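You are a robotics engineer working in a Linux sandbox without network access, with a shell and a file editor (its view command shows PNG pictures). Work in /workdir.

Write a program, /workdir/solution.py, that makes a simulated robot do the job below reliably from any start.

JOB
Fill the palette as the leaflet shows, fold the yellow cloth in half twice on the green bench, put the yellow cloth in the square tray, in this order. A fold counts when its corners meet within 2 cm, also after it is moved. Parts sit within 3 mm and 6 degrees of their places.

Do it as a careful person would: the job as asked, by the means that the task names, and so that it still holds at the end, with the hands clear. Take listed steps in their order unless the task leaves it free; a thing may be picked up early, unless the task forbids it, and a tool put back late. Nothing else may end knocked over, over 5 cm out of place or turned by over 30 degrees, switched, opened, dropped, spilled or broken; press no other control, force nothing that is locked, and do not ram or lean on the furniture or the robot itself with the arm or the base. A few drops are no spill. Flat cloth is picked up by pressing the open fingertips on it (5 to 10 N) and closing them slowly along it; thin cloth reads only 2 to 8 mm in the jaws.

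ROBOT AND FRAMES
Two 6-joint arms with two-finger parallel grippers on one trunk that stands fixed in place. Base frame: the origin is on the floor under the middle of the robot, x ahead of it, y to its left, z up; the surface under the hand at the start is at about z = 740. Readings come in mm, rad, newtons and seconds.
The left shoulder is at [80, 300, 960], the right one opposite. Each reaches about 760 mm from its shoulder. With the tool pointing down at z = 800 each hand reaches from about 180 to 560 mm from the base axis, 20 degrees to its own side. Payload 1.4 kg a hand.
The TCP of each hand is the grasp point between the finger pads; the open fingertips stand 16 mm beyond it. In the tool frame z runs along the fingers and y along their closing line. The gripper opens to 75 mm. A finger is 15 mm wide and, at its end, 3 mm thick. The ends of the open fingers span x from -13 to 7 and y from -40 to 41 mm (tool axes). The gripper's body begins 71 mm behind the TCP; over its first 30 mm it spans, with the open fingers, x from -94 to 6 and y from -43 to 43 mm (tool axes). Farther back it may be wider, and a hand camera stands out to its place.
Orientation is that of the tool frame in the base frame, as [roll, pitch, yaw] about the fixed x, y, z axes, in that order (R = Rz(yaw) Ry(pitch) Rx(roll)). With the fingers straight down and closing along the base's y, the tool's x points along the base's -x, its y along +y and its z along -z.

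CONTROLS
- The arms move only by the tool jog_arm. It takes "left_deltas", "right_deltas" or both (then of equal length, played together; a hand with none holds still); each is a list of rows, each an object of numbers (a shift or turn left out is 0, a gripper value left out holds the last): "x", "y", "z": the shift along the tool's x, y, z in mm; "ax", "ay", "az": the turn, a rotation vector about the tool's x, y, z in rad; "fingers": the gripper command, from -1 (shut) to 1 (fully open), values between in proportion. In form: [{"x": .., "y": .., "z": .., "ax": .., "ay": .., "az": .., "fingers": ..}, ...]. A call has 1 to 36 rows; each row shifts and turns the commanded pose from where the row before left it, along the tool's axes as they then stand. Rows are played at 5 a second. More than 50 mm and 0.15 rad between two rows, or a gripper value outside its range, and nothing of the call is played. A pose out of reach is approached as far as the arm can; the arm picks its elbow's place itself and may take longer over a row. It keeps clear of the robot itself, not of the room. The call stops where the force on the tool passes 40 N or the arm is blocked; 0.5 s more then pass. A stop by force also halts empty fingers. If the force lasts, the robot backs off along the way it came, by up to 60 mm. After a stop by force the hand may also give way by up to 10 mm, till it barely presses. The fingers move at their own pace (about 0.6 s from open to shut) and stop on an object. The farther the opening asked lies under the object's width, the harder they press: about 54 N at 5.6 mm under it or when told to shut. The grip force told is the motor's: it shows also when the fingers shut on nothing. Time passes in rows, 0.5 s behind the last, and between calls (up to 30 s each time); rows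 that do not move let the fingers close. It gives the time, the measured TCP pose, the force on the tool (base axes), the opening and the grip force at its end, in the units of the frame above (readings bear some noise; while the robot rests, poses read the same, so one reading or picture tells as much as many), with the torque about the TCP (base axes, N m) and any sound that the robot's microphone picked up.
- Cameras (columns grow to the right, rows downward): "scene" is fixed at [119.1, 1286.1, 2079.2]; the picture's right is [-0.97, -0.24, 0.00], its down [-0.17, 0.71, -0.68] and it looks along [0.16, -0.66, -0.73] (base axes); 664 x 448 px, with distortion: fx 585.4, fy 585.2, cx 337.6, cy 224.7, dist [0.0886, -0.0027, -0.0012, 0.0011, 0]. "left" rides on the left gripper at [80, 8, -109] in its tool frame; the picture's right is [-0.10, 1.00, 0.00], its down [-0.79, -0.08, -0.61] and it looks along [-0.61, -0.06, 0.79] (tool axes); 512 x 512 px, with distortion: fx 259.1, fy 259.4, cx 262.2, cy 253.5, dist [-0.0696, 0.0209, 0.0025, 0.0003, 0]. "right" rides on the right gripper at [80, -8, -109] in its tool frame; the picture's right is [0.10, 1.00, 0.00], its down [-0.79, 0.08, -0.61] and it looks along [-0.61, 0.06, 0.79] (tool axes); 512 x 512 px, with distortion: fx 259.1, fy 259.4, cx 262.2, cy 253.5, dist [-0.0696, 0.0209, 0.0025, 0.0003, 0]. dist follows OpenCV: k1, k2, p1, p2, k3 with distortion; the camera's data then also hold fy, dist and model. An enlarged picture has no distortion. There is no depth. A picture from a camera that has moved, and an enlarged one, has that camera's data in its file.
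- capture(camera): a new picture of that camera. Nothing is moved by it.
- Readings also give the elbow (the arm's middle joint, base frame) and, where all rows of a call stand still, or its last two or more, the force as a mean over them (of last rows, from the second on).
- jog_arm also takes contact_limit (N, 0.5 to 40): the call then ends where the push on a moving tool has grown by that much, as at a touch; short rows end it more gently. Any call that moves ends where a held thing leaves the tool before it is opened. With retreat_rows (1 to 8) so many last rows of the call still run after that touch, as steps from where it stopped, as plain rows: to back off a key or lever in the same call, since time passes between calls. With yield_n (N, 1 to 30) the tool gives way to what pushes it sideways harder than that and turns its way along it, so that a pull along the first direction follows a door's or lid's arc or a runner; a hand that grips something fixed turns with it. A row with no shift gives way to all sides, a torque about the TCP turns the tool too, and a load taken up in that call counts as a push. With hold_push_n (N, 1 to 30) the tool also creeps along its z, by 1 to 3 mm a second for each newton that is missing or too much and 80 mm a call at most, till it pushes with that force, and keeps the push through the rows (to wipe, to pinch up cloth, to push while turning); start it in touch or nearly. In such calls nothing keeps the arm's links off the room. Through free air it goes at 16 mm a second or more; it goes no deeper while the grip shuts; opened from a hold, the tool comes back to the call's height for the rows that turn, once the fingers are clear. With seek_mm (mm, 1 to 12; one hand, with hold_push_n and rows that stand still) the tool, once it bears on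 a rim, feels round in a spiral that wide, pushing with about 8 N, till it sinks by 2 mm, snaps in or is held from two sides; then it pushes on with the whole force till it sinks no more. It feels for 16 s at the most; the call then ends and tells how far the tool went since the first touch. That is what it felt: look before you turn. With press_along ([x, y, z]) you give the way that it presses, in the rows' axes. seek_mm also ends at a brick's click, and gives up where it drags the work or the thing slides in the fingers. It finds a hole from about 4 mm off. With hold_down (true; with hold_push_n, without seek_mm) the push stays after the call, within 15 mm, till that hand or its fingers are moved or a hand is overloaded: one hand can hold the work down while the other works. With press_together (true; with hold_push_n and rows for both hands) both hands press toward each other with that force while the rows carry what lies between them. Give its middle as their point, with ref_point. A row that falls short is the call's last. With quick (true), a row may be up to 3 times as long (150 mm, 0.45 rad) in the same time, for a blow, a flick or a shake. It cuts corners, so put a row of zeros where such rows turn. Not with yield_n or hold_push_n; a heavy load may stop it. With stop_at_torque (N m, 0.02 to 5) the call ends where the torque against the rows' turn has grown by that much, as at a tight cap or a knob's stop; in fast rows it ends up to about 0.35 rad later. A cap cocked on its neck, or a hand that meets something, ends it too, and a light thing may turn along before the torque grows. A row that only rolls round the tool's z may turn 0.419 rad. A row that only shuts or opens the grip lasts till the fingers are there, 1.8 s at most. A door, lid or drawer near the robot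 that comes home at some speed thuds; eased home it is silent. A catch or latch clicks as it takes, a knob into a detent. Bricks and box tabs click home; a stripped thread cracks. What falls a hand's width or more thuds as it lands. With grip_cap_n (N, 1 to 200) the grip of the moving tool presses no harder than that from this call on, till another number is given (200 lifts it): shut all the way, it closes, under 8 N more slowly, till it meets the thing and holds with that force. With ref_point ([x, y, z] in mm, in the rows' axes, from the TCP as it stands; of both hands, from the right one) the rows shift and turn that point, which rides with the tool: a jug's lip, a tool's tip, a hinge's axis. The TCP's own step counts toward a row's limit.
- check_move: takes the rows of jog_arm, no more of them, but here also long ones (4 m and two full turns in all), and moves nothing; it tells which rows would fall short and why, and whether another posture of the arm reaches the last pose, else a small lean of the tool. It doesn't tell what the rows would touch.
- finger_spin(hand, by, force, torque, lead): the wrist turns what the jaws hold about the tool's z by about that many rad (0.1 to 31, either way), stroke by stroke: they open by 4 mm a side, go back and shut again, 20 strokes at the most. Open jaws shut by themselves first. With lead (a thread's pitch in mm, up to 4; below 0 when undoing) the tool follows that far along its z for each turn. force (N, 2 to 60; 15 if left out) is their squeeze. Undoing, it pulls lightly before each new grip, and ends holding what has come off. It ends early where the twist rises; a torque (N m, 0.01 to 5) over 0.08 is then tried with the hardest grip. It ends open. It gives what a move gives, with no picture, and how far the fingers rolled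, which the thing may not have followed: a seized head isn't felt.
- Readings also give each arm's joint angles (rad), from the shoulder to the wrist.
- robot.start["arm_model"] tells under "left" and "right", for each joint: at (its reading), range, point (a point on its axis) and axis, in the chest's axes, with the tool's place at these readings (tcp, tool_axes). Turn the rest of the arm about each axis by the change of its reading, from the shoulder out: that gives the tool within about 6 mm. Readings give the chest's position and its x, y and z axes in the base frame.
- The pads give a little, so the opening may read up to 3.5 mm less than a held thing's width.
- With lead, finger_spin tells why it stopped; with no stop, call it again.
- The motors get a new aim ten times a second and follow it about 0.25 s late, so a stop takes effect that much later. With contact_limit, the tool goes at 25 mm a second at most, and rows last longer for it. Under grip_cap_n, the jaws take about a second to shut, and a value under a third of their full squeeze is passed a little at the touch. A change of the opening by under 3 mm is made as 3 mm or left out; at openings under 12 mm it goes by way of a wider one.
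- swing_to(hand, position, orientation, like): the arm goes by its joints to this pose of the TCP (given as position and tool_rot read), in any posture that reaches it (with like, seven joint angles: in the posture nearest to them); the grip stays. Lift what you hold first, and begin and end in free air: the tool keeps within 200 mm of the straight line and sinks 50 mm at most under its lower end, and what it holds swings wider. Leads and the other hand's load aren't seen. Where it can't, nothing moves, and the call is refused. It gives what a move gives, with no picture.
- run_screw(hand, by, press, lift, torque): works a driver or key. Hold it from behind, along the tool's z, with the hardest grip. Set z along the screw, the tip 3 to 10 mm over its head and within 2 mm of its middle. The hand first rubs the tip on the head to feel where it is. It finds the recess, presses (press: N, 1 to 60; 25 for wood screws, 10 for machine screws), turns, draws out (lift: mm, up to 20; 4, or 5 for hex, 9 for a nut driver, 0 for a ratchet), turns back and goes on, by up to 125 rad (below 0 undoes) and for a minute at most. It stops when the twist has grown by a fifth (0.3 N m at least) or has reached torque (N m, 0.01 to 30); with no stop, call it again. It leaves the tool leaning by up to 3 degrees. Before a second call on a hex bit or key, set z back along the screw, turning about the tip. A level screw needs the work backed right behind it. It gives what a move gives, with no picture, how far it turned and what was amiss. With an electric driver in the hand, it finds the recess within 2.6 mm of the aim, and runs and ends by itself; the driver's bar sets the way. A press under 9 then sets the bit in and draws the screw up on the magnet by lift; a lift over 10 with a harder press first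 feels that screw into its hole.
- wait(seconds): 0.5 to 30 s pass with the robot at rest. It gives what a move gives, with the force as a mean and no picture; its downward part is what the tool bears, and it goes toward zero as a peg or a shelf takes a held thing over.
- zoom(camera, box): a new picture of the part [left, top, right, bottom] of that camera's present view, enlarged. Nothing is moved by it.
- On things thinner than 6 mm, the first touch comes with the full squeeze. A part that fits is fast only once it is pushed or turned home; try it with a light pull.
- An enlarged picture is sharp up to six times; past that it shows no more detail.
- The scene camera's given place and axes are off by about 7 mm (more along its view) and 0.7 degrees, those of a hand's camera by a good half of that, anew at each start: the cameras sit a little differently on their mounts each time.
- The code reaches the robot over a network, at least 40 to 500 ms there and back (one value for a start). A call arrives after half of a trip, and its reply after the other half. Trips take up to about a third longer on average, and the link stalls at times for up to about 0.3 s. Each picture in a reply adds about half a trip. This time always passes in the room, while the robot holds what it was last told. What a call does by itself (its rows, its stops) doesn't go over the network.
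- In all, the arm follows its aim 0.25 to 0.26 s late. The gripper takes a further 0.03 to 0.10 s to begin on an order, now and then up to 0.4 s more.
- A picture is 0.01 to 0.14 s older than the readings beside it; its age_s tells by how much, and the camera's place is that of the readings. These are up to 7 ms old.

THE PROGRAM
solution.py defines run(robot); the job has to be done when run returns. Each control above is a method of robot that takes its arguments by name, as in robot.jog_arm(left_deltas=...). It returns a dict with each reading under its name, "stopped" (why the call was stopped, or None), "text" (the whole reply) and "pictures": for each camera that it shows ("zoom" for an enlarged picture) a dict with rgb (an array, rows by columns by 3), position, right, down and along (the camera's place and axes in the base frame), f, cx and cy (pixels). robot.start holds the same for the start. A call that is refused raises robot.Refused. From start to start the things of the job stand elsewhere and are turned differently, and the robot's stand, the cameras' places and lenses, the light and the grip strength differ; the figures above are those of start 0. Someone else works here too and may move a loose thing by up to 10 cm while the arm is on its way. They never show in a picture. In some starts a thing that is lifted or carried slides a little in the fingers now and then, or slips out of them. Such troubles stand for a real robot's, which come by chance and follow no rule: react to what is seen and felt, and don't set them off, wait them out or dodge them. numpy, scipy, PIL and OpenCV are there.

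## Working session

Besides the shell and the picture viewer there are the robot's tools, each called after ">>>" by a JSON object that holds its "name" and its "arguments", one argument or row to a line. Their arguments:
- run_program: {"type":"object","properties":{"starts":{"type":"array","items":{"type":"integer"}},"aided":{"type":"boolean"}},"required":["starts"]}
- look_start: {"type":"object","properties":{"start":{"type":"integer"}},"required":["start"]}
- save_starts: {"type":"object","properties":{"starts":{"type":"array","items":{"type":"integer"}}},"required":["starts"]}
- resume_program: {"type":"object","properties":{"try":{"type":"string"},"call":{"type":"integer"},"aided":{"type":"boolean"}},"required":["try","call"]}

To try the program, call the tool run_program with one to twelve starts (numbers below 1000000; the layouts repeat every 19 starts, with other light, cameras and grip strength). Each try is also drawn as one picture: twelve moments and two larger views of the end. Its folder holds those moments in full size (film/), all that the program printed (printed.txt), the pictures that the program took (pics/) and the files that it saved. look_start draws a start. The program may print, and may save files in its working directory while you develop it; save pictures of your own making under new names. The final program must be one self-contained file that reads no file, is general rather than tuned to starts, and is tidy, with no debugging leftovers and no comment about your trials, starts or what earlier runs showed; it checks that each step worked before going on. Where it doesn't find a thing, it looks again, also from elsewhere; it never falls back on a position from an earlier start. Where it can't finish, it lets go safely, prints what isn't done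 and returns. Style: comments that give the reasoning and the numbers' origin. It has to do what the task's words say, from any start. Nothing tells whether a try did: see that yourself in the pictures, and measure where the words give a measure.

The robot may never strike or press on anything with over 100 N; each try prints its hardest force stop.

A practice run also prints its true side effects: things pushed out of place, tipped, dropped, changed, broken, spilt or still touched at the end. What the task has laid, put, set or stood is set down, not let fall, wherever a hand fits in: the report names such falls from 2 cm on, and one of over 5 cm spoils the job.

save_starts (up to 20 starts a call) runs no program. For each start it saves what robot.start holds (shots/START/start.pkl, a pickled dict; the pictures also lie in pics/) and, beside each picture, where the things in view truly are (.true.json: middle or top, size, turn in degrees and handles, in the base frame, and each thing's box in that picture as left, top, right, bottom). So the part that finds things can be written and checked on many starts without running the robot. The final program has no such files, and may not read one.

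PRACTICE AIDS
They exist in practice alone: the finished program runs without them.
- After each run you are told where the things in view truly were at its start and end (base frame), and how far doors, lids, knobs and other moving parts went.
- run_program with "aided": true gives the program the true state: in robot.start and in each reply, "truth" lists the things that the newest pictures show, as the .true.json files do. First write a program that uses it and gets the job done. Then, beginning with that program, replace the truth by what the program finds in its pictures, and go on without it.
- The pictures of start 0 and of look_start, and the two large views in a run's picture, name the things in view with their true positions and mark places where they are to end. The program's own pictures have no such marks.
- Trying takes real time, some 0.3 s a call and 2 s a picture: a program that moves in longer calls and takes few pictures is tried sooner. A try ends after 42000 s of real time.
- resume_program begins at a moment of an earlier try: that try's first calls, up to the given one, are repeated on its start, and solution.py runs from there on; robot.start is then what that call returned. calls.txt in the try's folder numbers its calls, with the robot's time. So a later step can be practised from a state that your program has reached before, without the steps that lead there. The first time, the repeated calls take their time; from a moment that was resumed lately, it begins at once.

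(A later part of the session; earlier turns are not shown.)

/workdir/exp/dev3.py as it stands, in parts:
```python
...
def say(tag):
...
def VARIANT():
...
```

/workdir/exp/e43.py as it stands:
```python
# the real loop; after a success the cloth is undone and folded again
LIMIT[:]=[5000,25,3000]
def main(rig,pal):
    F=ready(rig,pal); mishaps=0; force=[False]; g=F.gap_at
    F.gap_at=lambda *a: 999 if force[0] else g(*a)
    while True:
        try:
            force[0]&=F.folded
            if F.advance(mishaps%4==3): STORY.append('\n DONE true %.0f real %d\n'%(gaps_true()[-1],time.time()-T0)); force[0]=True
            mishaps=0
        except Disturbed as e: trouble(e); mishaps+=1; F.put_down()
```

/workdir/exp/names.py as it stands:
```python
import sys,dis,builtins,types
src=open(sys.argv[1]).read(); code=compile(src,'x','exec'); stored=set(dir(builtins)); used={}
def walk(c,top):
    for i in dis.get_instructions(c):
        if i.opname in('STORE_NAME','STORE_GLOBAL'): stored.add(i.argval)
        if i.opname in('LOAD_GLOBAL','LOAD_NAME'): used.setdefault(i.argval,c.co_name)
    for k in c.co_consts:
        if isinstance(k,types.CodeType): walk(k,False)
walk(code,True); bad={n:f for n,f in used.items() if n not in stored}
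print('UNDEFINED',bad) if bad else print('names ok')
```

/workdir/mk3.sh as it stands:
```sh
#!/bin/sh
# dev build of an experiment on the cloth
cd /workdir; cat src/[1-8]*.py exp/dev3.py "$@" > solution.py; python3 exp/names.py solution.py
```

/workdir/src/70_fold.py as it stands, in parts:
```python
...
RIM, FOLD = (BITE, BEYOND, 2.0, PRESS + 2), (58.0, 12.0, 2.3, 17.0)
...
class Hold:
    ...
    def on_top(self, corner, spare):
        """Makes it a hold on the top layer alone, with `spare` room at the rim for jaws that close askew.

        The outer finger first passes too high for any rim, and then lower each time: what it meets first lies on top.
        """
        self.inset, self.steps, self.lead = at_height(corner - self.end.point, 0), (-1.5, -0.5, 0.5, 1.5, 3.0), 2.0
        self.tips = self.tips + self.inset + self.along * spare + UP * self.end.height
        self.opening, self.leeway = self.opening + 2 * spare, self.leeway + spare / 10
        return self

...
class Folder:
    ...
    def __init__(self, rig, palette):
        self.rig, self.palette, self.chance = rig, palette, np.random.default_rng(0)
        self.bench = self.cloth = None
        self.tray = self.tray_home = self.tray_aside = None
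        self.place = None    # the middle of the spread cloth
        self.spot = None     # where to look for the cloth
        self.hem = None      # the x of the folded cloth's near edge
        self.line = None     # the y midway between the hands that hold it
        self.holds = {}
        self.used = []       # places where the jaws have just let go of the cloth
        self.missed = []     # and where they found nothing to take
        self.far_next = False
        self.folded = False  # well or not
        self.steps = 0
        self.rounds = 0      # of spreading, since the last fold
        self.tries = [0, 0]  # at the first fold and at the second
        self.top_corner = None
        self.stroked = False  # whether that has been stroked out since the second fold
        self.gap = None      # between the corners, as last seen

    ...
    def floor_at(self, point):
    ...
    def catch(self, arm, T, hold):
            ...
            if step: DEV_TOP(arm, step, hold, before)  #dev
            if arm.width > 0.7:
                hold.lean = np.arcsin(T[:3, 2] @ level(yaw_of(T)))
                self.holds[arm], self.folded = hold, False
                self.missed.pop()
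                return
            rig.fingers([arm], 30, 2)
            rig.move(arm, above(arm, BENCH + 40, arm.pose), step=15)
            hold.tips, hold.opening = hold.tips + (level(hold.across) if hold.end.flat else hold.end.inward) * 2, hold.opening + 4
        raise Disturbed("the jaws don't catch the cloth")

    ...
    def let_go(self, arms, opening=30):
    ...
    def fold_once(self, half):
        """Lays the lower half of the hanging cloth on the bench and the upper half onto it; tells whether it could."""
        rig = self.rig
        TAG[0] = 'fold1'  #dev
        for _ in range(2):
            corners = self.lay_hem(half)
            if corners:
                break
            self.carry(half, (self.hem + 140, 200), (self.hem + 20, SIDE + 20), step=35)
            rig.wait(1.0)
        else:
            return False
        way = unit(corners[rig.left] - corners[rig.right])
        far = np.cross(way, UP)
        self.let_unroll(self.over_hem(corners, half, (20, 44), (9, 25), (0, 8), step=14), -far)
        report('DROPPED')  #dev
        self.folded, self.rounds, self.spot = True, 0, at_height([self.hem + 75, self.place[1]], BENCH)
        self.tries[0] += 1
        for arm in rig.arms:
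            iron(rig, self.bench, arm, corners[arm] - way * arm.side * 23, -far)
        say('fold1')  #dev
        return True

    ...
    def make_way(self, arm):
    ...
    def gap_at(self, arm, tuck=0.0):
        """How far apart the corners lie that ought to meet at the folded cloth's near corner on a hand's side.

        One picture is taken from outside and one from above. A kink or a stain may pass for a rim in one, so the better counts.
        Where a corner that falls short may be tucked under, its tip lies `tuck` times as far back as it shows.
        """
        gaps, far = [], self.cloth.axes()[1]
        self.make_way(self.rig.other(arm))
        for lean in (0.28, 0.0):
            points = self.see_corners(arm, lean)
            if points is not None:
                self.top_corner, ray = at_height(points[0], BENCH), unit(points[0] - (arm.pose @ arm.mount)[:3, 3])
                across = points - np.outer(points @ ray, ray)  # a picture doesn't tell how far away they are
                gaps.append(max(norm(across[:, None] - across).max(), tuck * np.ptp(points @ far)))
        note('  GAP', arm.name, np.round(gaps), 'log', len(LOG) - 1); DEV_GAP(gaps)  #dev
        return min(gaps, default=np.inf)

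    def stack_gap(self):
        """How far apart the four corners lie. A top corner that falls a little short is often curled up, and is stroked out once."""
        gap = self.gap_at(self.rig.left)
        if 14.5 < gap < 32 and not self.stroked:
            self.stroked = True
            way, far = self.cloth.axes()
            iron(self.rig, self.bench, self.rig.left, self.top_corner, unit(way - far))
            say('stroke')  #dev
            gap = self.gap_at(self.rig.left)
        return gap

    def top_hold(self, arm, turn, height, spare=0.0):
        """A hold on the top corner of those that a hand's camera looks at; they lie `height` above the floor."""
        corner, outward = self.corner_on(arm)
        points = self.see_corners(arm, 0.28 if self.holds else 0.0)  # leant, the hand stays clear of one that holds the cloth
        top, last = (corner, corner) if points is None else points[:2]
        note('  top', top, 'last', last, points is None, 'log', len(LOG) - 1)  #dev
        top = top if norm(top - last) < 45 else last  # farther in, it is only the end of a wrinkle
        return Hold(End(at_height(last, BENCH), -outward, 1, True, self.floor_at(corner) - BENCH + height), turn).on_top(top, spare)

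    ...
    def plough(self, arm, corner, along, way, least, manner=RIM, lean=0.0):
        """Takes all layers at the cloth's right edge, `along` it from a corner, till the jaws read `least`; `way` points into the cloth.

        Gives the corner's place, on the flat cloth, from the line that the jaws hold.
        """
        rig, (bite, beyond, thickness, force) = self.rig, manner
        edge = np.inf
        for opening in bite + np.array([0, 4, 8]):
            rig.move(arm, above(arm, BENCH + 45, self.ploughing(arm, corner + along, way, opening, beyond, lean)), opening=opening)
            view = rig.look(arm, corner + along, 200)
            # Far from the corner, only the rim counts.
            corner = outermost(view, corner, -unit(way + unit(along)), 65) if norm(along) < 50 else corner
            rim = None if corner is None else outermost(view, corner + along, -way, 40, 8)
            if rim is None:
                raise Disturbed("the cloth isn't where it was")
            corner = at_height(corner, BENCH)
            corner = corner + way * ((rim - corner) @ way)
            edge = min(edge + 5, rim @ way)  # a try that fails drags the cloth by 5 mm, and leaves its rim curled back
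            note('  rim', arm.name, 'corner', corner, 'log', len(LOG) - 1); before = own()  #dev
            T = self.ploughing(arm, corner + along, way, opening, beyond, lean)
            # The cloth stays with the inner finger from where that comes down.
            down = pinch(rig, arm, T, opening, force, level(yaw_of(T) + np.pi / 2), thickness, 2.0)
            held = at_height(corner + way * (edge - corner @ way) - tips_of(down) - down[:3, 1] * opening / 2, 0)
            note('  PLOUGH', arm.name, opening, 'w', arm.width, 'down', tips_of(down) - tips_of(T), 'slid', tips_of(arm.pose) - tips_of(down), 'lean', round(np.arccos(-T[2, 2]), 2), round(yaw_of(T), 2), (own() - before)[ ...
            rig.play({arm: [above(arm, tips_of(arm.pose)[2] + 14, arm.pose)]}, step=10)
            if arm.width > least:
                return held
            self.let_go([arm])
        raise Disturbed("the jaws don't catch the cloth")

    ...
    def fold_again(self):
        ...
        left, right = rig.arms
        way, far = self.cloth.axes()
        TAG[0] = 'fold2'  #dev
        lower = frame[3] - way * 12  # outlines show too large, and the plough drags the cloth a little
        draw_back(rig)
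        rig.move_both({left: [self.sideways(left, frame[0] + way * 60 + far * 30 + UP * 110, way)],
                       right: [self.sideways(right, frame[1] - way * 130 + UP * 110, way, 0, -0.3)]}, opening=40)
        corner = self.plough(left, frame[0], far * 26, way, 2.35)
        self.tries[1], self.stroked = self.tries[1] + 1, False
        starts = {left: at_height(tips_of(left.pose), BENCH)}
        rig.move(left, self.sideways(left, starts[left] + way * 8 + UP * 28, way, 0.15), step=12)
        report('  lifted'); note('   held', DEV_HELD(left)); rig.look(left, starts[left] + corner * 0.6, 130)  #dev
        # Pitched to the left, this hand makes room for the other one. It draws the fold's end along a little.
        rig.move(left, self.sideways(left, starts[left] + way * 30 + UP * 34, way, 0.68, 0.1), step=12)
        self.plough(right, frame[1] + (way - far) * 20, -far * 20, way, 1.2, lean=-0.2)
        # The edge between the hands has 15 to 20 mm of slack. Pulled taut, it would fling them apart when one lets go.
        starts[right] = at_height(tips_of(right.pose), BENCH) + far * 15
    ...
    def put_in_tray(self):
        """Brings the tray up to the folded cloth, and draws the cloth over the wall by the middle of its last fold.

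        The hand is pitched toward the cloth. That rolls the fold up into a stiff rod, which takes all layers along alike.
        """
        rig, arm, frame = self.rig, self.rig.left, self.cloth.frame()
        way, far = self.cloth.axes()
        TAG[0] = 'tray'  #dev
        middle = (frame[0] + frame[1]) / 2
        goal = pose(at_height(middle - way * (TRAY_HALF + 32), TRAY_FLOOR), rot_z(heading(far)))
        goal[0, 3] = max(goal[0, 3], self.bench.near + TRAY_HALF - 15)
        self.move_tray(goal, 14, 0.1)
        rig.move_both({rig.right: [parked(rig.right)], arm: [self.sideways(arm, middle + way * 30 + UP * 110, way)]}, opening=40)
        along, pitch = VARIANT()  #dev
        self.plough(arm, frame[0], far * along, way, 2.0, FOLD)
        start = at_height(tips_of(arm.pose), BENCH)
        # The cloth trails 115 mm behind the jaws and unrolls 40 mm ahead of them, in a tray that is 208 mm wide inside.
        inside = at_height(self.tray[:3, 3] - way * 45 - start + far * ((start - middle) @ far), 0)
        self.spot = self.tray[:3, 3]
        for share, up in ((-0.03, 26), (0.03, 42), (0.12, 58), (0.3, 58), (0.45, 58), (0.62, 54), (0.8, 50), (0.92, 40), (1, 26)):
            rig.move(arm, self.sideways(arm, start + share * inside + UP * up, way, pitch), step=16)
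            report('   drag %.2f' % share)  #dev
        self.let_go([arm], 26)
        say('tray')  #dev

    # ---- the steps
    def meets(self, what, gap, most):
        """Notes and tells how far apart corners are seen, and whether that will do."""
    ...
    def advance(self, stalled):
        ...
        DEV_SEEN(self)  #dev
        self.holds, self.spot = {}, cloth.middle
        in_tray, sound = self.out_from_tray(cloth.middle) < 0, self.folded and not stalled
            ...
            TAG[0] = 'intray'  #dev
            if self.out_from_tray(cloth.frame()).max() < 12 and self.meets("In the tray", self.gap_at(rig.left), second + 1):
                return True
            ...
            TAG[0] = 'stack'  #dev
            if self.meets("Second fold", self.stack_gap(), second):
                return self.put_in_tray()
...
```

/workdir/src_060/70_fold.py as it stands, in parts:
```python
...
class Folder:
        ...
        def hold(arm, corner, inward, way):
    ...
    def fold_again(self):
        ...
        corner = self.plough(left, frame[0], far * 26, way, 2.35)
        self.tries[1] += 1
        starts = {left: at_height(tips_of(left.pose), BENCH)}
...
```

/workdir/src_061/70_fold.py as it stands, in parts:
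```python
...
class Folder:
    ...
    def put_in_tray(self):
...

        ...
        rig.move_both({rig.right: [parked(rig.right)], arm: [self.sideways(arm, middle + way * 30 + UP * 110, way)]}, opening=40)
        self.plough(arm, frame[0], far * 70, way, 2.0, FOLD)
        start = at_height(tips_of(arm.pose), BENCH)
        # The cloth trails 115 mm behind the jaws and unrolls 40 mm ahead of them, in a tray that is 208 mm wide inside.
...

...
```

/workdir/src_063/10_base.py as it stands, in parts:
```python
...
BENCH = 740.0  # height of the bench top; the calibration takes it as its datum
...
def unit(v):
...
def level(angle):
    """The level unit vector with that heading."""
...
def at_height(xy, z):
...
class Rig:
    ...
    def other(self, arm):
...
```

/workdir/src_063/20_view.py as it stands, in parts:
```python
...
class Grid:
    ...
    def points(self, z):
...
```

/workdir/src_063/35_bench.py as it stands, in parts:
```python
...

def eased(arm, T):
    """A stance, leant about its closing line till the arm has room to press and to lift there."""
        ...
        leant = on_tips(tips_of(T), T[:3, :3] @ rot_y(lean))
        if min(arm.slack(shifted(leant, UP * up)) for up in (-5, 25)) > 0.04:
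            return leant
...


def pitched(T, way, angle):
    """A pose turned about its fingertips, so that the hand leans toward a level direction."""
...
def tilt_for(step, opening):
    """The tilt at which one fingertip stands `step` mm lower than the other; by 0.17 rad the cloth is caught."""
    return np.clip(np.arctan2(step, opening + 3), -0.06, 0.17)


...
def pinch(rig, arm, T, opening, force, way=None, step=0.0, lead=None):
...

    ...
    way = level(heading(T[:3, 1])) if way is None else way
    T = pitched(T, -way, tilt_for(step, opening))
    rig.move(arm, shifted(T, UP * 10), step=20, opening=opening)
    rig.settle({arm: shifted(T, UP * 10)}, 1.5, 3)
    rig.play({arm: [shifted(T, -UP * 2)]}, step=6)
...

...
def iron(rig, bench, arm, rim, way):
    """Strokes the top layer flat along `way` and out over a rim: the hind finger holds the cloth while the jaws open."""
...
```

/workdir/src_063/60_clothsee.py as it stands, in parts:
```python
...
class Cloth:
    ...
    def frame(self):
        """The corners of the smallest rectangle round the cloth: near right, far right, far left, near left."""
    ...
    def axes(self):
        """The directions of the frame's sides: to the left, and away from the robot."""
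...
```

```bash
cd /workdir && python3 - <<'EOF'
p='src/70_fold.py'; s=open(p).read()
def rep(a,b,n=1):
    global s
    assert s.count(a)==n,(a,s.count(a))
    s=s.replace(a,b)
rep("edge = min(edge + 5, rim @ way)  # a try that fails drags the cloth by 5 mm, and leaves its rim curled back","edge = min(edge - 5, rim @ way)  # a try that fails drags the cloth out by 5 mm, and leaves its rim curled back")
# 3
rep("""        along, pitch = VARIANT()  #dev
        self.plough(arm, frame[0], far * along, way, 2.0, FOLD)
""","""        self.plough(arm, frame[0], far * 70, way, 2.0, FOLD)
""")
rep("""        inside = at_height(self.tray[:3, 3] - way * 45 - start + far * ((start - middle) @ far), 0)
""","""        # Its four corners get the more room, for a wall that they touch would lift them.
        inside = at_height(self.tray[:3, 3] - way * 45 - start + far * ((start - middle) @ far + 8), 0)
""")
rep("UP * up, way, pitch), step=16)","UP * up, way, 0.8), step=16)")
rep("""        self.let_go([arm], 26)
""","""        self.let_go([arm], 26)
        self.stroked = False
""")
# 4
rep("self.top_corner, ray = at_height(points[0], BENCH),","self.top_corner, ray = at_height(points[0], self.floor_at(points[0])),")
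rep('''    def stack_gap(self):
        """How far apart the four corners lie. A top corner that falls a little short is often curled up, and is stroked out once."""
        gap = self.gap_at(self.rig.left)
        if 14.5 < gap < 32 and not self.stroked:
''','''    def stack_gap(self, least):
        """How far apart the four corners lie. The top one is often curled up, and is stroked out once if the gap is over `least`."""
        gap = self.gap_at(self.rig.left)
        if least < gap < 32 and not self.stroked:
''')
rep('self.meets("In the tray", self.gap_at(rig.left), second + 1)','self.meets("In the tray", self.stack_gap(0), second)')
rep('self.stack_gap(), second)','self.stack_gap(14.5), second)')
# 5
rep("(-1.5, -0.5, 0.5, 1.5, 3.0), 2.0","(-3.0, -2.0, -1.0, 0.2, 1.5, 3.0), 2.0")
rep("hold.end.inward) * 2, hold.opening + 4","hold.end.inward) * 2, hold.opening + 4")
# 6
rep("""        for arm in rig.arms:
            iron(rig, self.bench, arm, corners[arm]""","""        for arm in rig.arms:
            self.make_way(rig.other(arm))
            iron(rig, self.bench, arm, corners[arm]""")
open(p,'w').write(s)
p='src/35_bench.py'; s=open(p).read()
rep("opening + 3), -0.06, 0.17)","opening + 3), -0.09, 0.17)")
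open(p,'w').write(s)
EOF
grep -h "TOP " runs/063_start*/notes.txt | cut -c1-230 | head -50
```

```text
  TOP right step -1.5 w 3.2 inset [11.6 -6.3] moved [[-3, -6, 3], [-3, -5, 2], [18, -20, 0], [3, -28, 31]] in tool [[41, 39, 26], [35, 42, 27], [18, 27, 18], [32, 22, -15]]
  TOP left step -1.5 w 2.0 inset [ 0.1 -0.3] moved [[0, 8, 6], [-1, -8, 3], [0, 0, -1], [1, 0, 0]] in tool [[37, 22, -12], [34, 11, -7], [-67, -128, 23], [-76, -174, 36]]
  TOP left step -1.5 w 2.0 inset [-0.2 -0.5] moved [[6, -4, 0], [17, -8, 19], [-5, 5, -2], [-1, 1, 1]] in tool [[36, -2, 31], [17, -19, 13], [-258, -40, 17], [-271, -31, 31]]
  TOP right step -1.5 w 2.2 inset [-5.5 15.8] moved [[-1, -1, 0], [0, 0, 1], [24, 13, 7], [3, 6, -1]] in tool [[-243, -5, 104], [-232, 12, 81], [20, 12, -1], [43, 23, 16]]
  TOP left step -1.5 w 2.7 inset [-0.   0.1] moved [[24, -24, 22], [29, -27, 23], [-4, 6, 0], [-4, 5, 0]] in tool [[12, -1, 2], [8, 0, -3], [-270, -22, 28], [-271, -34, 33]]
  TOP right step -1.5 w 2.3 inset [28.4  1. ] moved [[0, 0, 0], [0, 0, 0], [32, -5, -2], [2, 0, 0]] in tool [[-248, 22, 74], [-245, 21, 68], [34, 10, 21], [32, 53, 27]]
  TOP right step -1.5 w 3.4 inset [ 16.4 -28. ] moved [[2, -3, 2], [2, -3, 3], [2, -12, 2], [4, -10, 2]] in tool [[41, 55, 30], [41, 58, 25], [40, 31, 11], [42, 33, 6]]
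  TOP left step -1.5 w 2.3 inset [-1.6 -2. ] moved [[3, -5, 7], [2, -2, 14], [-1, 0, -1], [-1, 0, 0]] in tool [[42, 1, -11], [38, 6, -21], [-91, -126, 35], [-95, -134, 33]]
  TOP right step -1.5 w 2.2 inset [ -1.  -10.9] moved [[-2, -2, 0], [-2, -2, 0], [-1, -2, 0], [0, -32, 6]] in tool [[20, 36, 30], [21, 41, 25], [25, 44, 23], [25, 7, 12]]
  TOP left step -1.5 w 4.2 inset [ 1.  -0.4] moved [[4, -4, -1], [3, -8, 5], [15, -8, 14], [0, 0, 0]] in tool [[40, 8, 5], [34, 9, -5], [21, 14, -11], [-89, -132, 48]]
  TOP right step -1.5 w 2.1 inset [ -3.5 -20.4] moved [[3, -4, 0], [2, -2, 0], [0, -3, 0], [29, -26, 4]] in tool [[22, 27, 18], [33, 30, 12], [9, 59, 21], [4, 11, 13]]
  TOP left step -1.5 w 0.0 inset [ 0.  -1.4] moved [[0, -1, 0], [0, 0, 0], [0, 0, 0], [0, 0, 0]] in tool [[22, 2, 33], [33, -3, 33], [29, 36, 30], [-71, -142, -9]]
  TOP left step -0.5 w 2.3 inset [ 0.  -1.4] moved [[-3, 0, 2], [-2, 0, 0], [11, -23, 17], [0, 0, 0]] in tool [[23, 6, 30], [34, 1, 32], [14, 19, 11], [-74, -139, -11]]
  TOP right step -1.5 w 3.4 inset [19.8  5.9] moved [[4, -4, 0], [5, -4, 6], [22, -24, -2], [32, -39, 29]] in tool [[43, 39, 11], [33, 43, 8], [25, 15, 9], [0, 0, -10]]
  TOP left step -1.5 w 2.5 inset [9.3 2.4] moved [[0, -8, 0], [12, -32, 18], [0, 1, 1], [0, -1, 0]] in tool [[40, 25, 33], [25, 8, 7], [-67, -124, -9], [-84, -125, -39]]
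  TOP right step -1.5 w 2.1 inset [ 10.1 -14.9] moved [[-2, -4, 2], [-2, -4, 0], [-2, -3, 0], [9, -22, -1]] in tool [[48, 17, -2], [45, 25, 0], [35, 48, 7], [26, 13, 4]]
  TOP left step -1.5 w 0.0 inset [ 0.6 -0.9] moved [[2, -1, 1], [2, -1, 1], [2, -1, 0], [1, 0, 1]] in tool [[46, 3, 28], [42, 12, 28], [29, 34, 30], [-57, -149, -14]]
  TOP left step -0.5 w 1.8 inset [ 0.6 -0.9] moved [[2, -2, 2], [3, -4, 7], [23, -4, 18], [0, 0, 1]] in tool [[48, 3, 26], [43, 10, 21], [11, 26, 12], [-55, -146, -15]]
  TOP left step -1.5 w 2.9 inset [ 2.  -2.4] moved [[4, -1, 2], [28, -1, 17], [0, 0, 0], [0, 0, 1]] in tool [[31, -24, 33], [32, -1, 13], [-268, -19, 9], [-279, -32, 30]]
  TOP right step -1.5 w 2.3 inset [13.4 21. ] moved [[0, 0, 0], [1, 0, 0], [34, 12, 13], [5, -1, -3]] in tool [[-245, 35, 104], [-252, 10, 85], [18, -3, -14], [53, 37, 16]]
  TOP right step -1.5 w 4.1 inset [ -1.6 -18.9] moved [[-4, -5, 0], [-5, -5, 1], [13, -26, 10], [-3, -47, 17]] in tool [[21, 35, 32], [21, 36, 30], [9, 30, 16], [28, -2, 3]]
  TOP left step -1.5 w 2.2 inset [ 0.4 -2.4] moved [[-3, 0, -1], [-4, -2, 5], [-1, 0, -1], [0, 0, 0]] in tool [[51, -1, -1], [47, -2, -8], [-106, -77, 34], [-119, -92, 64]]
  TOP left step -1.5 w 2.6 inset [ 9.4 -0.4] moved [[11, 0, 0], [11, 2, 18], [-1, 1, 0], [-1, 1, -1]] in tool [[29, -27, 11], [41, -4, 7], [-262, -43, 47], [-272, -42, 46]]
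  TOP right step -1.5 w 2.6 inset [-1.6  8.9] moved [[0, -1, 0], [0, 0, 0], [25, 5, 18], [-1, 0, 1]] in tool [[-256, 13, 51], [-271, -10, 50], [27, 5, 6], [43, 29, 21]]
  TOP right step -1.5 w 2.2 inset [-0.8  8.8] moved [[-1, -1, 0], [0, -1, 0], [24, -22, 21], [17, -39, 12]] in tool [[32, 10, 29], [33, 11, 27], [12, -1, -9], [22, -19, -6]]
  TOP left step -1.5 w 0.0 inset [26.8  0.9] moved [[17, 7, 2], [24, 5, -1], [-3, 6, 0], [-2, 5, 0]] in tool [[34, -39, 32], [36, -11, 32], [-271, -56, 36], [-278, -51, 35]]
  TOP left step -0.5 w 3.7 inset [26.8  0.9] moved [[35, 8, -3], [28, 1, 16], [-8, 16, 1], [-8, 16, 1]] in tool [[31, -24, 34], [27, -5, 16], [-261, -84, 35], [-267, -79, 33]]
  TOP right step -1.5 w 0.0 inset [-5.4  4.8] moved [[1, 0, 0], [1, 0, 0], [-2, 1, -2], [0, 1, 0]] in tool [[-262, -36, 80], [-261, -55, 60], [25, 26, 29], [31, 20, 24]]
  TOP right step -0.5 w 1.8 inset [-5.4  4.8] moved [[0, 0, 0], [0, 0, 0], [25, 24, 22], [10, -1, 4]] in tool [[-247, -37, 97], [-249, -56, 78], [7, 0, 6], [40, 9, 13]]
  TOP right step -1.5 w 2.2 inset [ -1.7 -21.5] moved [[-3, -6, 1], [-3, -6, 1], [-1, -6, 2], [33, -42, 27]] in tool [[26, 42, 28], [24, 47, 26], [25, 48, 21], [-2, -2, -11]]
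  TOP left step -1.5 w 2.4 inset [ 3.3 -5.5] moved [[-2, -1, 1], [-3, -1, 2], [2, -31, 18], [0, 0, 0]] in tool [[41, 10, 2], [41, 15, -2], [13, -8, -12], [-152, -80, 51]]
  TOP right step -1.5 w 2.8 inset [ -5.2 -18.6] moved [[-2, -8, 0], [-2, -5, 0], [-1, -8, 0], [26, -34, 32]] in tool [[10, 34, 29], [27, 22, 26], [25, 40, 28], [8, -2, -11]]
  TOP left step -1.5 w 2.6 inset [0.8 0.4] moved [[1, -2, 0], [1, -3, 0], [9, -26, 8], [0, 0, 0]] in tool [[16, 23, 33], [34, 11, 32], [28, 5, 24], [-58, -149, -40]]
  TOP right step -1.5 w 2.5 inset [ -1.2 -16.6] moved [[-3, -10, 0], [-4, -10, 0], [0, -9, -1], [17, -33, 22]] in tool [[14, 28, 31], [15, 29, 29], [25, 36, 13], [11, -2, -19]]
  TOP left step -1.5 w 2.3 inset [-0.2 -0.6] moved [[5, -1, 0], [5, 1, -1], [14, 4, 1], [1, 0, 0]] in tool [[38, 4, 11], [38, 5, 10], [33, 12, -9], [-136, -95, 42]]
  TOP left step -1.5 w 3.5 inset [28.3 -4.1] moved [[9, -1, 0], [44, 0, 14], [-5, 5, -2], [-2, 3, 0]] in tool [[36, -48, 31], [27, 5, 12], [-264, -58, 68], [-268, -57, 69]]
  TOP right step -1.5 w 4.3 inset [1.1 4.3] moved [[-6, -8, 0], [1, 0, 0], [21, 7, 16], [13, 12, 9]] in tool [[-266, 27, 32], [-266, -33, 11], [26, 10, 10], [24, 17, 17]]
  TOP right step -1.5 w 7.8 inset [ -1.2 -15.1] moved [[-3, -3, 3], [-2, -3, 4], [19, -14, 13], [14, -24, 20]] in tool [[29, 30, 27], [30, 32, 24], [11, 31, 6], [19, 11, -5]]
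  TOP right step -1.5 w 4.0 inset [ 1.9 -5. ] moved [[-6, -11, 0], [-5, -11, 0], [3, -26, 12], [10, -44, 41]] in tool [[30, 11, 28], [27, 15, 28], [23, 14, 16], [18, -3, -20]]
  TOP right step -1.5 w 2.1 inset [  7.3 -28.6] moved [[-1, 0, 0], [0, 0, 0], [0, 1, -1], [10, -17, -16]] in tool [[23, 58, 33], [25, 62, 31], [28, 58, 17], [26, 22, 19]]
  TOP right step -1.5 w 3.1 inset [  1.4 -17.5] moved [[1, -7, 4], [2, -7, 5], [19, -18, 8], [1, -42, 33]] in tool [[26, 40, 25], [27, 44, 24], [9, 33, 17], [32, 1, -17]]
  TOP left step -1.5 w 2.5 inset [0.9 1.5] moved [[-4, -2, 0], [-3, -21, -4], [0, 0, 0], [0, 1, 0]] in tool [[39, 9, -5], [37, -6, -1], [-72, -88, 32], [-84, -127, 40]]
  TOP right step -1.5 w 3.1 inset [ -5.7 -24.1] moved [[-1, -5, 4], [-3, -4, 2], [20, -37, 15], [6, -35, 33]] in tool [[25, 42, 21], [6, 42, 27], [6, 18, 5], [28, 3, -14]]
  TOP left step -1.5 w 1.6 inset [ 5.8 -8.6] moved [[-1, -3, 4], [-9, -3, 11], [1, 0, 0], [0, -1, 0]] in tool [[40, 7, -20], [36, 15, -13], [-100, -71, 52], [-110, -85, 50]]
```

```bash
cd /workdir && python3 - <<'EOF'
p='src/70_fold.py'; s=open(p).read()
def rep(a,b,n=1):
    global s
    assert s.count(a)==n,(a,s.count(a))
    s=s.replace(a,b)
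rep("""            hold.tips, hold.opening = hold.tips + (level(hold.across) if hold.end.flat else hold.end.inward) * 2, hold.opening + 4
""","""            if step == 0:
                hold.tips, hold.opening = hold.tips + (level(hold.across) if hold.end.flat else hold.end.inward) * 2, hold.opening + 4
""")
a=s.index("    def stack_gap("); b=s.index("    def top_hold(")
s=s[:a]+'''    def stack_gap(self, least):
        """How far apart the four corners lie. If that is over `least`, the top one, which is often curled up, is stroked out while it helps."""
        gap, most = self.gap_at(self.rig.left), 32
        while least < gap < most:
            way, far = self.cloth.axes()
            iron(self.rig, self.bench, self.rig.left, self.top_corner, unit(way - far))
            say('stroke')  #dev
            gap, least, most = self.gap_at(self.rig.left), 14.5, gap - 2
        return gap

'''+s[b:]
rep("        self.stroked = False\n","")
rep("        self.stroked = False  # whether that has been stroked out since the second fold\n","")
rep("self.tries[1], self.stroked = self.tries[1] + 1, False","self.tries[1] += 1")
open(p,'w').write(s)
EOF
grep -n stroked src/*.py; ./mk3.sh exp/e43.py; BAD=0,0,0,0,0,0,30,30,30 timeout 500 python3 exp/t9.py 6 21 2>&1 | tail -30
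```

```text
src/70_fold.py:8:FLAP = 33.0   # so much cloth lies ahead of the jaws once it has unrolled from them and is stroked flat
src/70_fold.py:509:        """How far apart the four corners lie. If that is over `least`, the top one, which is often curled up, is stroked out while it helps."""
names ok
First fold, left: the corners are 0 mm apart.
First fold, right: the corners are 0 mm apart.
Second fold: the corners are 0 mm apart.
In the tray: the corners are 0 mm apart.
In the tray: the corners are 999 mm apart.
The cloth is opened up again.
Spreading the cloth, which covers 101% of its size.
First fold, left: the corners are 0 mm apart.
First fold, right: the corners are 0 mm apart.
Second fold: the corners are 0 mm apart.
In the tray: the corners are 0 mm apart.
In the tray: the corners are 999 mm apart.
The cloth is opened up again.
EXC KeyboardInterrupt('watchdog time') [('main', 2835), ('advance', 2643), ('see_cloth', 1824), ('look', 2696), ('look', 349), ('g', 2686)]
6 900 {'': -30, 'look': 115, 'round0': 45, 'fold1': 63, 'check1': 212, 'fold2': -1, 'stack': 221, 'tray': 265, 'intray': 61, 'open': 29} pans(t0,r0,tr0) pans(t13,r1,tr0) s F1 ; fold1 308,308,0 | -308,308,0 ch[0/0|0] ch[0/0|0] F2 ; fold2 0,0,0 | 0,0,0 ; iron2 0,0,0 | 0,0,0 st[0/0|0] T ; tray 0,0,0 | 0,0,0 | 0,0,0 = 0 in[28/29|0] ; stroke 0,0,0 | 0,0,0 | 0,0,0 = 0 in[28/0|0] ; DONE true 0 real 3; open r-3.0:2.2 ; bared 0,0,0 | 0,0,0 | 0,0,0 = 0 l-3.0:2.2 s F1 ; fold1 308,308,0 | -308,308,0 ch[0/0|0] ch[0/0|0] F2 ; fold2 0,0,0 | 0,0,0 ; iron2 0,0,0 | 0,0,0 st[0/0|0] T ; tray 0,0,0 | 0,0,0 | 0,0,0 = 0 in[0/0|0] ; DONE true 0 real 6; open r-3.0:2.2 ; bared 0,0,0 | 0,0,0 | 0,0,0 = 0 l-3.0:2.2
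room [449.  42. 740.] end -399
room [449.  42. 740.] end -399
[]
Spreading the cloth, which covers 100% of its size.
First fold, left: the corners are 0 mm apart.
First fold, right: the corners are 0 mm apart.
Second fold: the corners are 0 mm apart.
In the tray: the corners are 0 mm apart.
In the tray: the corners are 999 mm apart.
The cloth is opened up again.
EXC KeyboardInterrupt('watchdog time') [('main', 2835), ('advance', 2651), ('g', 2757), ('fetch', 2289), ('take_any', 2275), ('pinch', 977), ('press', 975), ('send', 267), ('g', 2686)]
21 900 {'': 206, 'look': 150, 'round0': 39, 'fold1': 55, 'check1': 209, 'fold2': -2, 'stack': 209, 'tray': 287, 'intray': 87, 'open': 49} pans(t0,r0,tr0) s F1 ; fold1 308,308,0 | -308,308,0 ch[0/0|0] ch[0/0|0] F2 ; fold2 0,0,0 | 0,0,0 ; iron2 0,0,0 | 0,0,0 st[0/0|0] T ; tray 0,0,0 | 0,0,0 | 0,0,0 = 0 in[28/29|0] ; stroke 0,0,0 | 0,0,0 | 0,0,0 = 0 in[28/0|0] ; DONE true 0 real 2; open r-3.0:2.2 ; bared 0,0,0 | 0,0,0 | 0,0,0 = 0 ! fetch fetch fetch fetch fetch fetch fetch fetch fetch fetch fetch
room [449.  65. 740.] end -399
TROUBLE a pose is out of reach [('advance', 2649), ('h', 17), ('g', 2757), ('open_up', 2448), ('take', 2140), ('catch', 2112), ('pinch', 964), ('move', 320), ('move_both', 315), ('play', 284)]
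[]
```

```bash
cd /workdir && sed -n 95,364p src/10_base.py
```

```text
    return rot_z(toward) @ rot_y(-lean) @ rot_z(yaw - toward) @ rot_y(np.pi)


# ------------------------------------------------------------------ the arms

# Link lengths of robot.start["arm_model"], brought to zero angles. Joints: base yaw, three
# parallel pitches, wrist yaw, roll. The left arm is the mirror image of the right one.
UPPER_ARM, FOREARM, WRIST, SHOULDER_OUT = 264.0, np.array([-60.0, 0, 245.0]), 74.0, 20.0
WRIST_TO_TCP = np.array([44.0, 0, 166.3])
# The joints' ranges. The arm is straight at an elbow angle of 0.24 rad; near that it jitters and may flip.
JOINT_LOW = np.array([-2.5, -1.53, 0.45, -1.53, -1.53, -2.05])
JOINT_HIGH = np.array([2.5, 2.05, 3.05, 1.53, 1.53, 2.05])
ROW_MM, ROW_RAD, CALL_ROWS = 45.0, 0.135, 36  # just inside the limits of jog_arm
ROW_JOINT = 0.16  # what a joint follows in one row without falling behind
STIFFNESS = np.array([80, 80, 80, 10, 10, 10.0])  # N m/rad, from the torque that is read for a joint's lag
JAW = 75.0
# What the calibration expects of an arm (see Arm.set_errors), and the spread about it.
USUAL_ERRORS = np.r_[np.zeros(6), np.array([0.3, 0.1, 0.9]) * DEG, np.zeros(9)]
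ERROR_SPREAD = np.r_[np.array([0.7, 0.6, 0.6, 2.0, 2.0, 3.0, 0.3, 0.3, 0.3]) * DEG,
                     np.full(3, 4.0), np.full(3, 0.4 * DEG), np.full(3, 4.0)]


def hand_points(opening):
    """Outermost points of a hand (tool axes): four of the fingertips, then finger roots, camera and wrist motors."""
    tip, root = opening / 2 + 2.5, max(43, opening / 2 + 30)
    return np.array([[x, side * y, z] for x, y, z in
                     [(6, tip, 16), (-4, tip, 16), (10, root, -68), (-94, root, -68), (98, 22, -95), (98, 22, -130),
                      (-95, 45, -170), (5, 45, -170), (-95, 45, -280), (5, 45, -280)] for side in (-1, 1)], float)


class Arm:
    """Kinematics of one arm, and the map between the poses that are read and the true ones."""

    def __init__(self, name, start):
        self.name = name
        self.side = 1 if name == "left" else -1
        self.base = np.array([60.0, 300.0 * self.side, 960.0])
        self.update(start)
        self.aim = self.read                # the commanded pose, in the terms of the readings
        self.opening = self.width           # the commanded opening
        self.given_mount = inverse(self.read) @ camera_pose(start["pictures"][name])
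        self.white_balance = np.ones(3, np.float32)
        self.set_errors(USUAL_ERRORS)
        self.lens = View(start["pictures"][name], self)

    def update(self, reply):
        turn = Rotation.from_euler("xyz", reply[self.name + "_tool_rot"]).as_matrix()
        self.read = pose(reply[self.name + "_position"], turn)
        self.width = reply[self.name + "_gripper_width"]
        self.force = np.array(reply[self.name + "_ft_force"])

    def set_errors(self, errors):
        """Six joint zero errors, three sags, the camera's shift and turn, and the TCP's error amid its work space."""
        self.errors = errors
        middle = self.joints(pose(self.base + [330, 0, -160], hand_down(0)))
        self.offset = errors[15:18] + (self.forward(middle) - self.forward(middle + self.bend(middle)))[:3, 3]
        self.mount = pose(self.given_mount[:3, 3] + errors[9:12], rot(errors[12:15]) @ self.given_mount[:3, :3])

    def bend(self, q):
        """How far the links stand from their motors: a zero error, and a sag that grows with the lever."""
        upper, fore, hand = np.sin(q[1]), np.sin(q[1] + q[2] - 0.24), np.sin(q[1] + q[2] + q[3])
        levers = [0, upper + 0.6 * fore + 0.2 * hand - 0.8, fore + 0.3 * hand - 0.9, hand, 0, 0]
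        return self.errors[:6] + np.r_[0, self.errors[6:9], 0, 0] * levers

    def forward(self, q):
        pitch = np.cumsum(q[1:4])
        wrist = (rot_y(pitch[0]) @ UP * UPPER_ARM + rot_y(pitch[1]) @ FOREARM
                 + rot_y(pitch[2]) @ UP * WRIST + [SHOULDER_OUT, 0, 0])
        R = rot_z(q[0]) @ rot_y(pitch[2]) @ rot_x(q[4]) @ rot_z(q[5])
        return pose(self.base + rot_z(q[0]) @ wrist + R @ WRIST_TO_TCP, R)

    def joints(self, T):
        """The elbow-up joint angles of a pose; too far away, they are those of the straight arm."""
        wrist = T[:3, 3] - T[:3, :3] @ WRIST_TO_TCP - self.base
        yaw = heading(wrist)
        M = rot_z(-yaw) @ T[:3, :3]
        pitch = np.arctan2(M[0, 2], M[2, 2]) % (2 * np.pi)
        out = norm(wrist[:2]) - SHOULDER_OUT - WRIST * np.sin(pitch)
        up = wrist[2] - WRIST * np.cos(pitch)
        fore = norm(FOREARM)
        bow = np.arccos(np.clip((out ** 2 + up ** 2 - UPPER_ARM ** 2 - fore ** 2) / (2 * UPPER_ARM * fore), -1, 1))
        shoulder = np.arctan2(out, up) - np.arctan2(fore * np.sin(bow), UPPER_ARM + fore * np.cos(bow))
        elbow = bow + np.arctan2(-FOREARM[0], FOREARM[2])
        return np.array([yaw, shoulder, elbow, pitch - shoulder - elbow,
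                         -np.arcsin(np.clip(M[1, 2], -1, 1)), np.arctan2(M[1, 0], M[1, 1])])

    def true_of(self, read):
        q = self.joints(read)
        return shifted(self.forward(q + self.bend(q)), self.offset)

    def motors_for(self, T):
        q = self.joints(shifted(T, -self.offset))
        return q - self.bend(q - self.bend(q))

    def read_of(self, T):
        return self.forward(self.motors_for(T))

    def slack(self, T):
        """How far (rad) the nearest joint is from its end at a true pose; below 0 it is out of reach."""
        q = self.joints(shifted(T, -self.offset))
        both = np.array([q, q - self.bend(q)])  # the links have their stops, the motors their ranges
        # Near the straight arm, the elbow turns about three times as fast as the other joints.
        return min((both - JOINT_LOW).min(), (JOINT_HIGH - both).min(), (q[2] - JOINT_LOW[2]) / 3)

    def within_reach(self, T):
        """A waypoint in free air, or the nearest that the joints allow."""
        if self.slack(T) > 0.02:
            return T
        q = self.joints(shifted(T, -self.offset))
        q = np.clip(q, JOINT_LOW + 0.1 + np.maximum(self.bend(q), 0), JOINT_HIGH - 0.1 + np.minimum(self.bend(q), 0))
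        return shifted(self.forward(q), self.offset)

    @property
    def pose(self):
        return self.true_of(self.read)

    @property
    def goal(self):
        """The true pose that the present command stands for."""
        return self.true_of(self.aim)

    def between(self, start, q_end, share):
        """A straight line for the TCP, with the turn of a move by joints, which never winds the wrist up."""
        q_start = self.joints(start)
        by_joints = self.forward(q_start + share * (q_end - q_start))
        straight = pose((1 - share) * start[:3, 3] + share * self.forward(q_end)[:3, 3], by_joints[:3, :3])
        for part in np.linspace(1, 0, 11):
            T = shifted(by_joints, part * (straight[:3, 3] - by_joints[:3, 3]))
            q = self.joints(T)
            if np.all(q > JOINT_LOW) and np.all(q < JOINT_HIGH):
                break
        return T


class Rig:
    """The robot: moves in true poses, and pictures with true camera poses."""

    def __init__(self, robot):
        self.robot = robot
        self.left, self.right = Arm("left", robot.start), Arm("right", robot.start)
        self.arms = (self.left, self.right)
        self.moved = False

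    def other(self, arm):
        return self.right if arm is self.left else self.left

    def take(self, reply):
        for arm in self.arms:
            arm.update(reply)
        return reply

    def wait(self, seconds=0.5):
        self.take(self.robot.wait(seconds=seconds))

    def rest(self):
        """Waits till the hands stand still. Once they were seen to swing, one calm reading may be chance."""
        needed = int(self.moved)
        for _ in range(12):
            if needed == 0:
                break
            before = [arm.read for arm in self.arms]
            self.wait()
            gone = max(norm(arm.read[:3, 3] - T[:3, 3]) for arm, T in zip(self.arms, before))
            needed = needed - 1 if gone < 0.5 else 1 + (gone > 1.5)
        self.moved = False

    def send(self, rows, **options):
        """Plays rows ({arm: list}); gives why they were stopped, or None."""
        self.moved = True
        for first in range(0, len(next(iter(rows.values()))), CALL_ROWS):
            deltas = {arm.name + "_deltas": part[first:first + CALL_ROWS] for arm, part in rows.items()}
            try:
                reply = self.take(self.robot.jog_arm(**deltas, **options))
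            except self.robot.Refused as refusal:
                note('TROUBLE refused', refusal)  #dev
                return str(refusal)
            if reply["stopped"] or "out of reach" in reply["text"]:
                return reply["stopped"] or "the hand fell short"
        return None

    def play(self, paths, step=ROW_MM, opening=None, loaded=False, **options):
        """Moves the arms together through true poses ({arm: [poses]}), `step` mm a row at most.

        `opening` holds for the whole move, or is a list with one for each pose. `loaded` tells
        that the hands are meant to end held back by something.
        """
        aims, openings = {arm: [arm.aim] for arm in paths}, []
        for index, ends in enumerate(zip(*paths.values())):
            if any(arm.slack(T) < 0 for arm, T in zip(paths, ends)):
                raise Disturbed("a pose is out of reach")
            goals = [arm.motors_for(T) for arm, T in zip(paths, ends)]
            count = 1
            while True:
                legs = [[aims[arm][-1]] + [arm.between(aims[arm][-1], q, (i + 1) / count) for i in range(count)]
                        for arm, q in zip(paths, goals)]
                steps = [inverse(a) @ b for leg in legs for a, b in zip(leg, leg[1:])]
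                turns = [np.abs(np.diff([arm.joints(T) for T in leg], axis=0)).max() for arm, leg in zip(paths, legs)]
                excess = max(max(norm(d[:3, 3]) / step, norm(rot_vector(d[:3, :3])) / ROW_RAD) for d in steps)
                excess = max(excess, min(max(turns) / ROW_JOINT, 30 / count)) / (3 if options.get("quick") else 1)
                if excess <= 1:
                    break
                count = int(np.ceil(count * excess))
            for arm, leg in zip(paths, legs):
                aims[arm] += leg[1:]
            openings += [opening[index] if np.ndim(opening) else opening] * count
        rows = {arm: [] for arm in aims}
        for arm, chain in aims.items():
            for a, b, width in zip(chain, chain[1:], openings):
                arm.opening, d = arm.opening if width is None else width, inverse(a) @ b
                rows[arm].append(row(d[:3, 3], rot_vector(d[:3, :3]), arm.opening))
        stopped = self.send(rows, **options)
        for arm, chain in aims.items():
            # The robot doesn't tell its command, and shifts it at stops and after pressing. In free
            # air the tool rests within 5 mm of it, so the readings draw the belief back.
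            miss = inverse(chain[-1]) @ arm.read
            share = 1.0 if stopped else 0.0 if loaded else 1.0 if norm(miss[:3, 3]) > 7 else 0.4
            arm.aim = chain[-1] @ pose(share * miss[:3, 3], rot(share * rot_vector(miss[:3, :3])))
        return stopped

    def move_both(self, paths, **options):
        stopped = self.play(paths, **options)
        if stopped:
            raise Disturbed(stopped)

    def move(self, arm, *path, **options):
        self.move_both({arm: list(path)}, **options)

    def settle(self, goals, within=1.5, tries=4):
        """Takes out what the joints' friction leaves between the hands and their poses ({arm: pose})."""
        for _ in range(tries):
            off = {arm: [T] for arm, T in goals.items() if norm(T[:3, 3] - arm.pose[:3, 3]) > within}
            if not off:
                return
            for arm in off:
                arm.aim = arm.read
            self.move_both(off)

    def fingers(self, arms, opening, rows=1, **options):
        """Brings the jaws to an opening, evenly over so many rows."""
        steps = {arm: [{"fingers": finger_command(w)} for w in np.linspace(arm.opening, opening, rows + 1)[1:]] for arm in arms}
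        for arm in arms:
            arm.opening = opening
        return self.send(steps, **options)

    def look(self, arm, point=None, span=None):
        """A picture of a hand's camera; with a point, enlarged so that it is `span` mm wide there."""
        self.rest()  # a picture is older than the pose that comes with it
        if point is None:
            picture = self.robot.capture(camera=arm.name)["pictures"][arm.name]
        else:
            local = apply(inverse(arm.pose @ arm.mount), point)
            half = np.clip(span / 2 * arm.lens.focal[0] / norm(local), 43, 255)
            middle = np.clip(arm.lens.pixels(local), half, 512 - half)
            box = [int(v) for v in (*(middle - half), *(middle + half))]
            picture = self.robot.zoom(camera=arm.name, box=box)["pictures"]["zoom"]
        arm.read = camera_pose(picture) @ inverse(arm.given_mount)
        return View(picture, arm)


def finger_command(opening):
    return float(np.clip(2 * opening / JAW - 1, -1, 1))


def row(shift, turn, opening):
    return dict(zip(("x", "y", "z", "ax", "ay", "az", "fingers"), map(float, [*shift, *turn, finger_command(opening)])))


def camera_pose(picture):
    axes = np.column_stack([picture["right"], picture["down"], picture["along"]])
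    return pose(picture["position"], Rotation.from_matrix(axes).as_matrix())
```

```bash
cd /workdir && python3 - <<'EOF'
p='src/35_bench.py'; s=open(p).read()
def rep(a,b,n=1):
    global s
    assert s.count(a)==n,(a,s.count(a))
    s=s.replace(a,b)
rep("def eased(arm, T):","def eased(arm, T, margin=0.04):")
rep("for up in (-5, 25)) > 0.04:","for up in (-5, 25)) > margin:")
rep("""    T = pitched(T, -way, tilt_for(step, opening))
""","""    T = pitched(T, -way, tilt_for(step, opening))
    T = eased(arm, T, 0.01) if step < 0 else T
""")
open(p,'w').write(s)
EOF
./mk3.sh exp/e43.py; BAD=0,0,0,0,0,0,30,30,30 timeout 500 python3 exp/t9.py 21 2 9 2>&1 | grep -v "^First\|^Second\|^In the\|^The cloth\|^Spread" | cut -c1-900
```

```text
names ok
EXC KeyboardInterrupt('watchdog time') [('main', 2836), ('advance', 2654), ('g', 2758), ('spread', 2251), ('take_edge', 2241), ('take_corners', 2238), ('take', 2141), ('catch', 2113), ('pinch', 983), ('press', 976), ('send', 267), ('g', 2687)]
21 901 {'': 206, 'look': 138, 'round0': 39, 'fold1': 55, 'check1': 209, 'fold2': -2, 'stack': 209, 'tray': 287, 'intray': 87, 'open': 22} pans(t0,r0,tr0) s F1 ; fold1 308,308,0 | -308,308,0 ch[0/0|0] ch[0/0|0] F2 ; fold2 0,0,0 | 0,0,0 ; iron2 0,0,0 | 0,0,0 st[0/0|0] T ; tray 0,0,0 | 0,0,0 | 0,0,0 = 0 in[28/29|0] ; stroke 0,0,0 | 0,0,0 | 0,0,0 = 0 in[28/0|0] ; DONE true 0 real 3; open r-3.0:2.2 ; bared 0,0,0 | 0,0,0 | 0,0,0 = 0 l-3.0:2.2 s F1 ; fold1 308,308,0 | -308,308,0 ch[0/0|0] ch[0/0|0] F2 ; fold2 0,0,0 | 0,0,0 ; iron2 0,0,0 | 0,0,0 st[0/0|0] T ; tray 0,0,0 | 0,0,0 | 0,0,0 = 0 in[0/0|0] ; DONE true 0 real 6; open r-3.0:2.2 ; bared 0,0,0 | 0,0,0 | 0,0,0 = 0 l-3.0:2.2 s
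room [449.  65. 740.] end -399
[]
EXC KeyboardInterrupt('watchdog time') [('main', 2836), ('advance', 2654), ('g', 2758), ('spread', 2251), ('take_edge', 2241), ('take_corners', 2238), ('take', 2141), ('catch', 2113), ('pinch', 983), ('press', 976), ('send', 267), ('g', 2687)]
2 902 {'': 276, 'look': 138, 'round0': 39, 'fold1': 55, 'check1': 208, 'fold2': -2, 'stack': 209, 'tray': 287, 'intray': 87, 'open': 22} pans(t0,r0,tr0) s F1 ; fold1 308,308,0 | -308,308,0 ch[0/0|0] ch[0/0|0] F2 ; fold2 0,0,0 | 0,0,0 ; iron2 0,0,0 | 0,0,0 st[0/0|0] T ; tray 0,0,0 | 0,0,0 | 0,0,0 = 0 in[28/29|0] ; stroke 0,0,0 | 0,0,0 | 0,0,0 = 0 in[28/0|0] ; DONE true 0 real 2; open r-3.0:2.2 ; bared 0,0,0 | 0,0,0 | 0,0,0 = 0 l-3.0:2.2 s F1 ; fold1 308,308,0 | -308,308,0 ch[0/0|0] ch[0/0|0] F2 ; fold2 0,0,0 | 0,0,0 ; iron2 0,0,0 | 0,0,0 st[0/0|0] T ; tray 0,0,0 | 0,0,0 | 0,0,0 = 0 in[0/0|0] ; DONE true 0 real 5; open r-3.0:2.2 ; bared 0,0,0 | 0,0,0 | 0,0,0 = 0 l-3.0:2.2 s
room [449.  65. 740.] end -399
[]
EXC KeyboardInterrupt('watchdog time') [('main', 2836), ('advance', 2654), ('g', 2758), ('spread', 2251), ('take_edge', 2241), ('take_corners', 2238), ('take', 2141), ('catch', 2113), ('pinch', 983), ('press', 976), ('send', 267), ('g', 2687)]
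9 900 {'': 200, 'look': 133, 'round0': 46, 'fold1': 63, 'check1': 212, 'fold2': -2, 'stack': 220, 'tray': 272, 'intray': 71, 'open': 23} pans(t0,r0,tr0) s F1 ; fold1 308,308,0 | -308,308,0 ch[0/0|0] ch[0/0|0] F2 ; fold2 0,0,0 | 0,0,0 ; iron2 0,0,0 | 0,0,0 st[0/0|0] T ; tray 0,0,0 | 0,0,0 | 0,0,0 = 0 in[28/29|0] ; stroke 0,0,0 | 0,0,0 | 0,0,0 = 0 in[28/0|0] ; DONE true 0 real 2; open r-3.0:2.2 ; bared 0,0,0 | 0,0,0 | 0,0,0 = 0 l-3.0:2.2 s F1 ; fold1 308,308,0 | -308,308,0 ch[0/0|0] ch[0/0|0] F2 ; fold2 0,0,0 | 0,0,0 ; iron2 0,0,0 | 0,0,0 st[0/0|0] T ; tray 0,0,0 | 0,0,0 | 0,0,0 = 0 in[0/0|0] ; DONE true 0 real 5; open r-3.0:2.2 ; bared 0,0,0 | 0,0,0 | 0,0,0 = 0 l-3.0:2.2 s
room [449.  49. 740.] end -405
[]
```

```bash
cd /workdir && ls cal; sed -i 's/LIMIT\[:\]=\[5000,25,3000\]/LIMIT[:]=[5000,25,2900]/' exp/e43.py && ./mk3.sh exp/e43.py
```

```text
0.pkl
1.pkl
10.pkl
12.pkl
13.pkl
14.pkl
15.pkl
16.pkl
17.pkl
19.pkl
2.pkl
21.pkl
22.pkl
25.pkl
26.pkl
28.pkl
3.pkl
38.pkl
4.pkl
40.pkl
44.pkl
47.pkl
5.pkl
6.pkl
7.pkl
8.pkl
9.pkl
open_states.pkl
res_034_9_0.pkl
res_036_25_158.pkl
names ok
```

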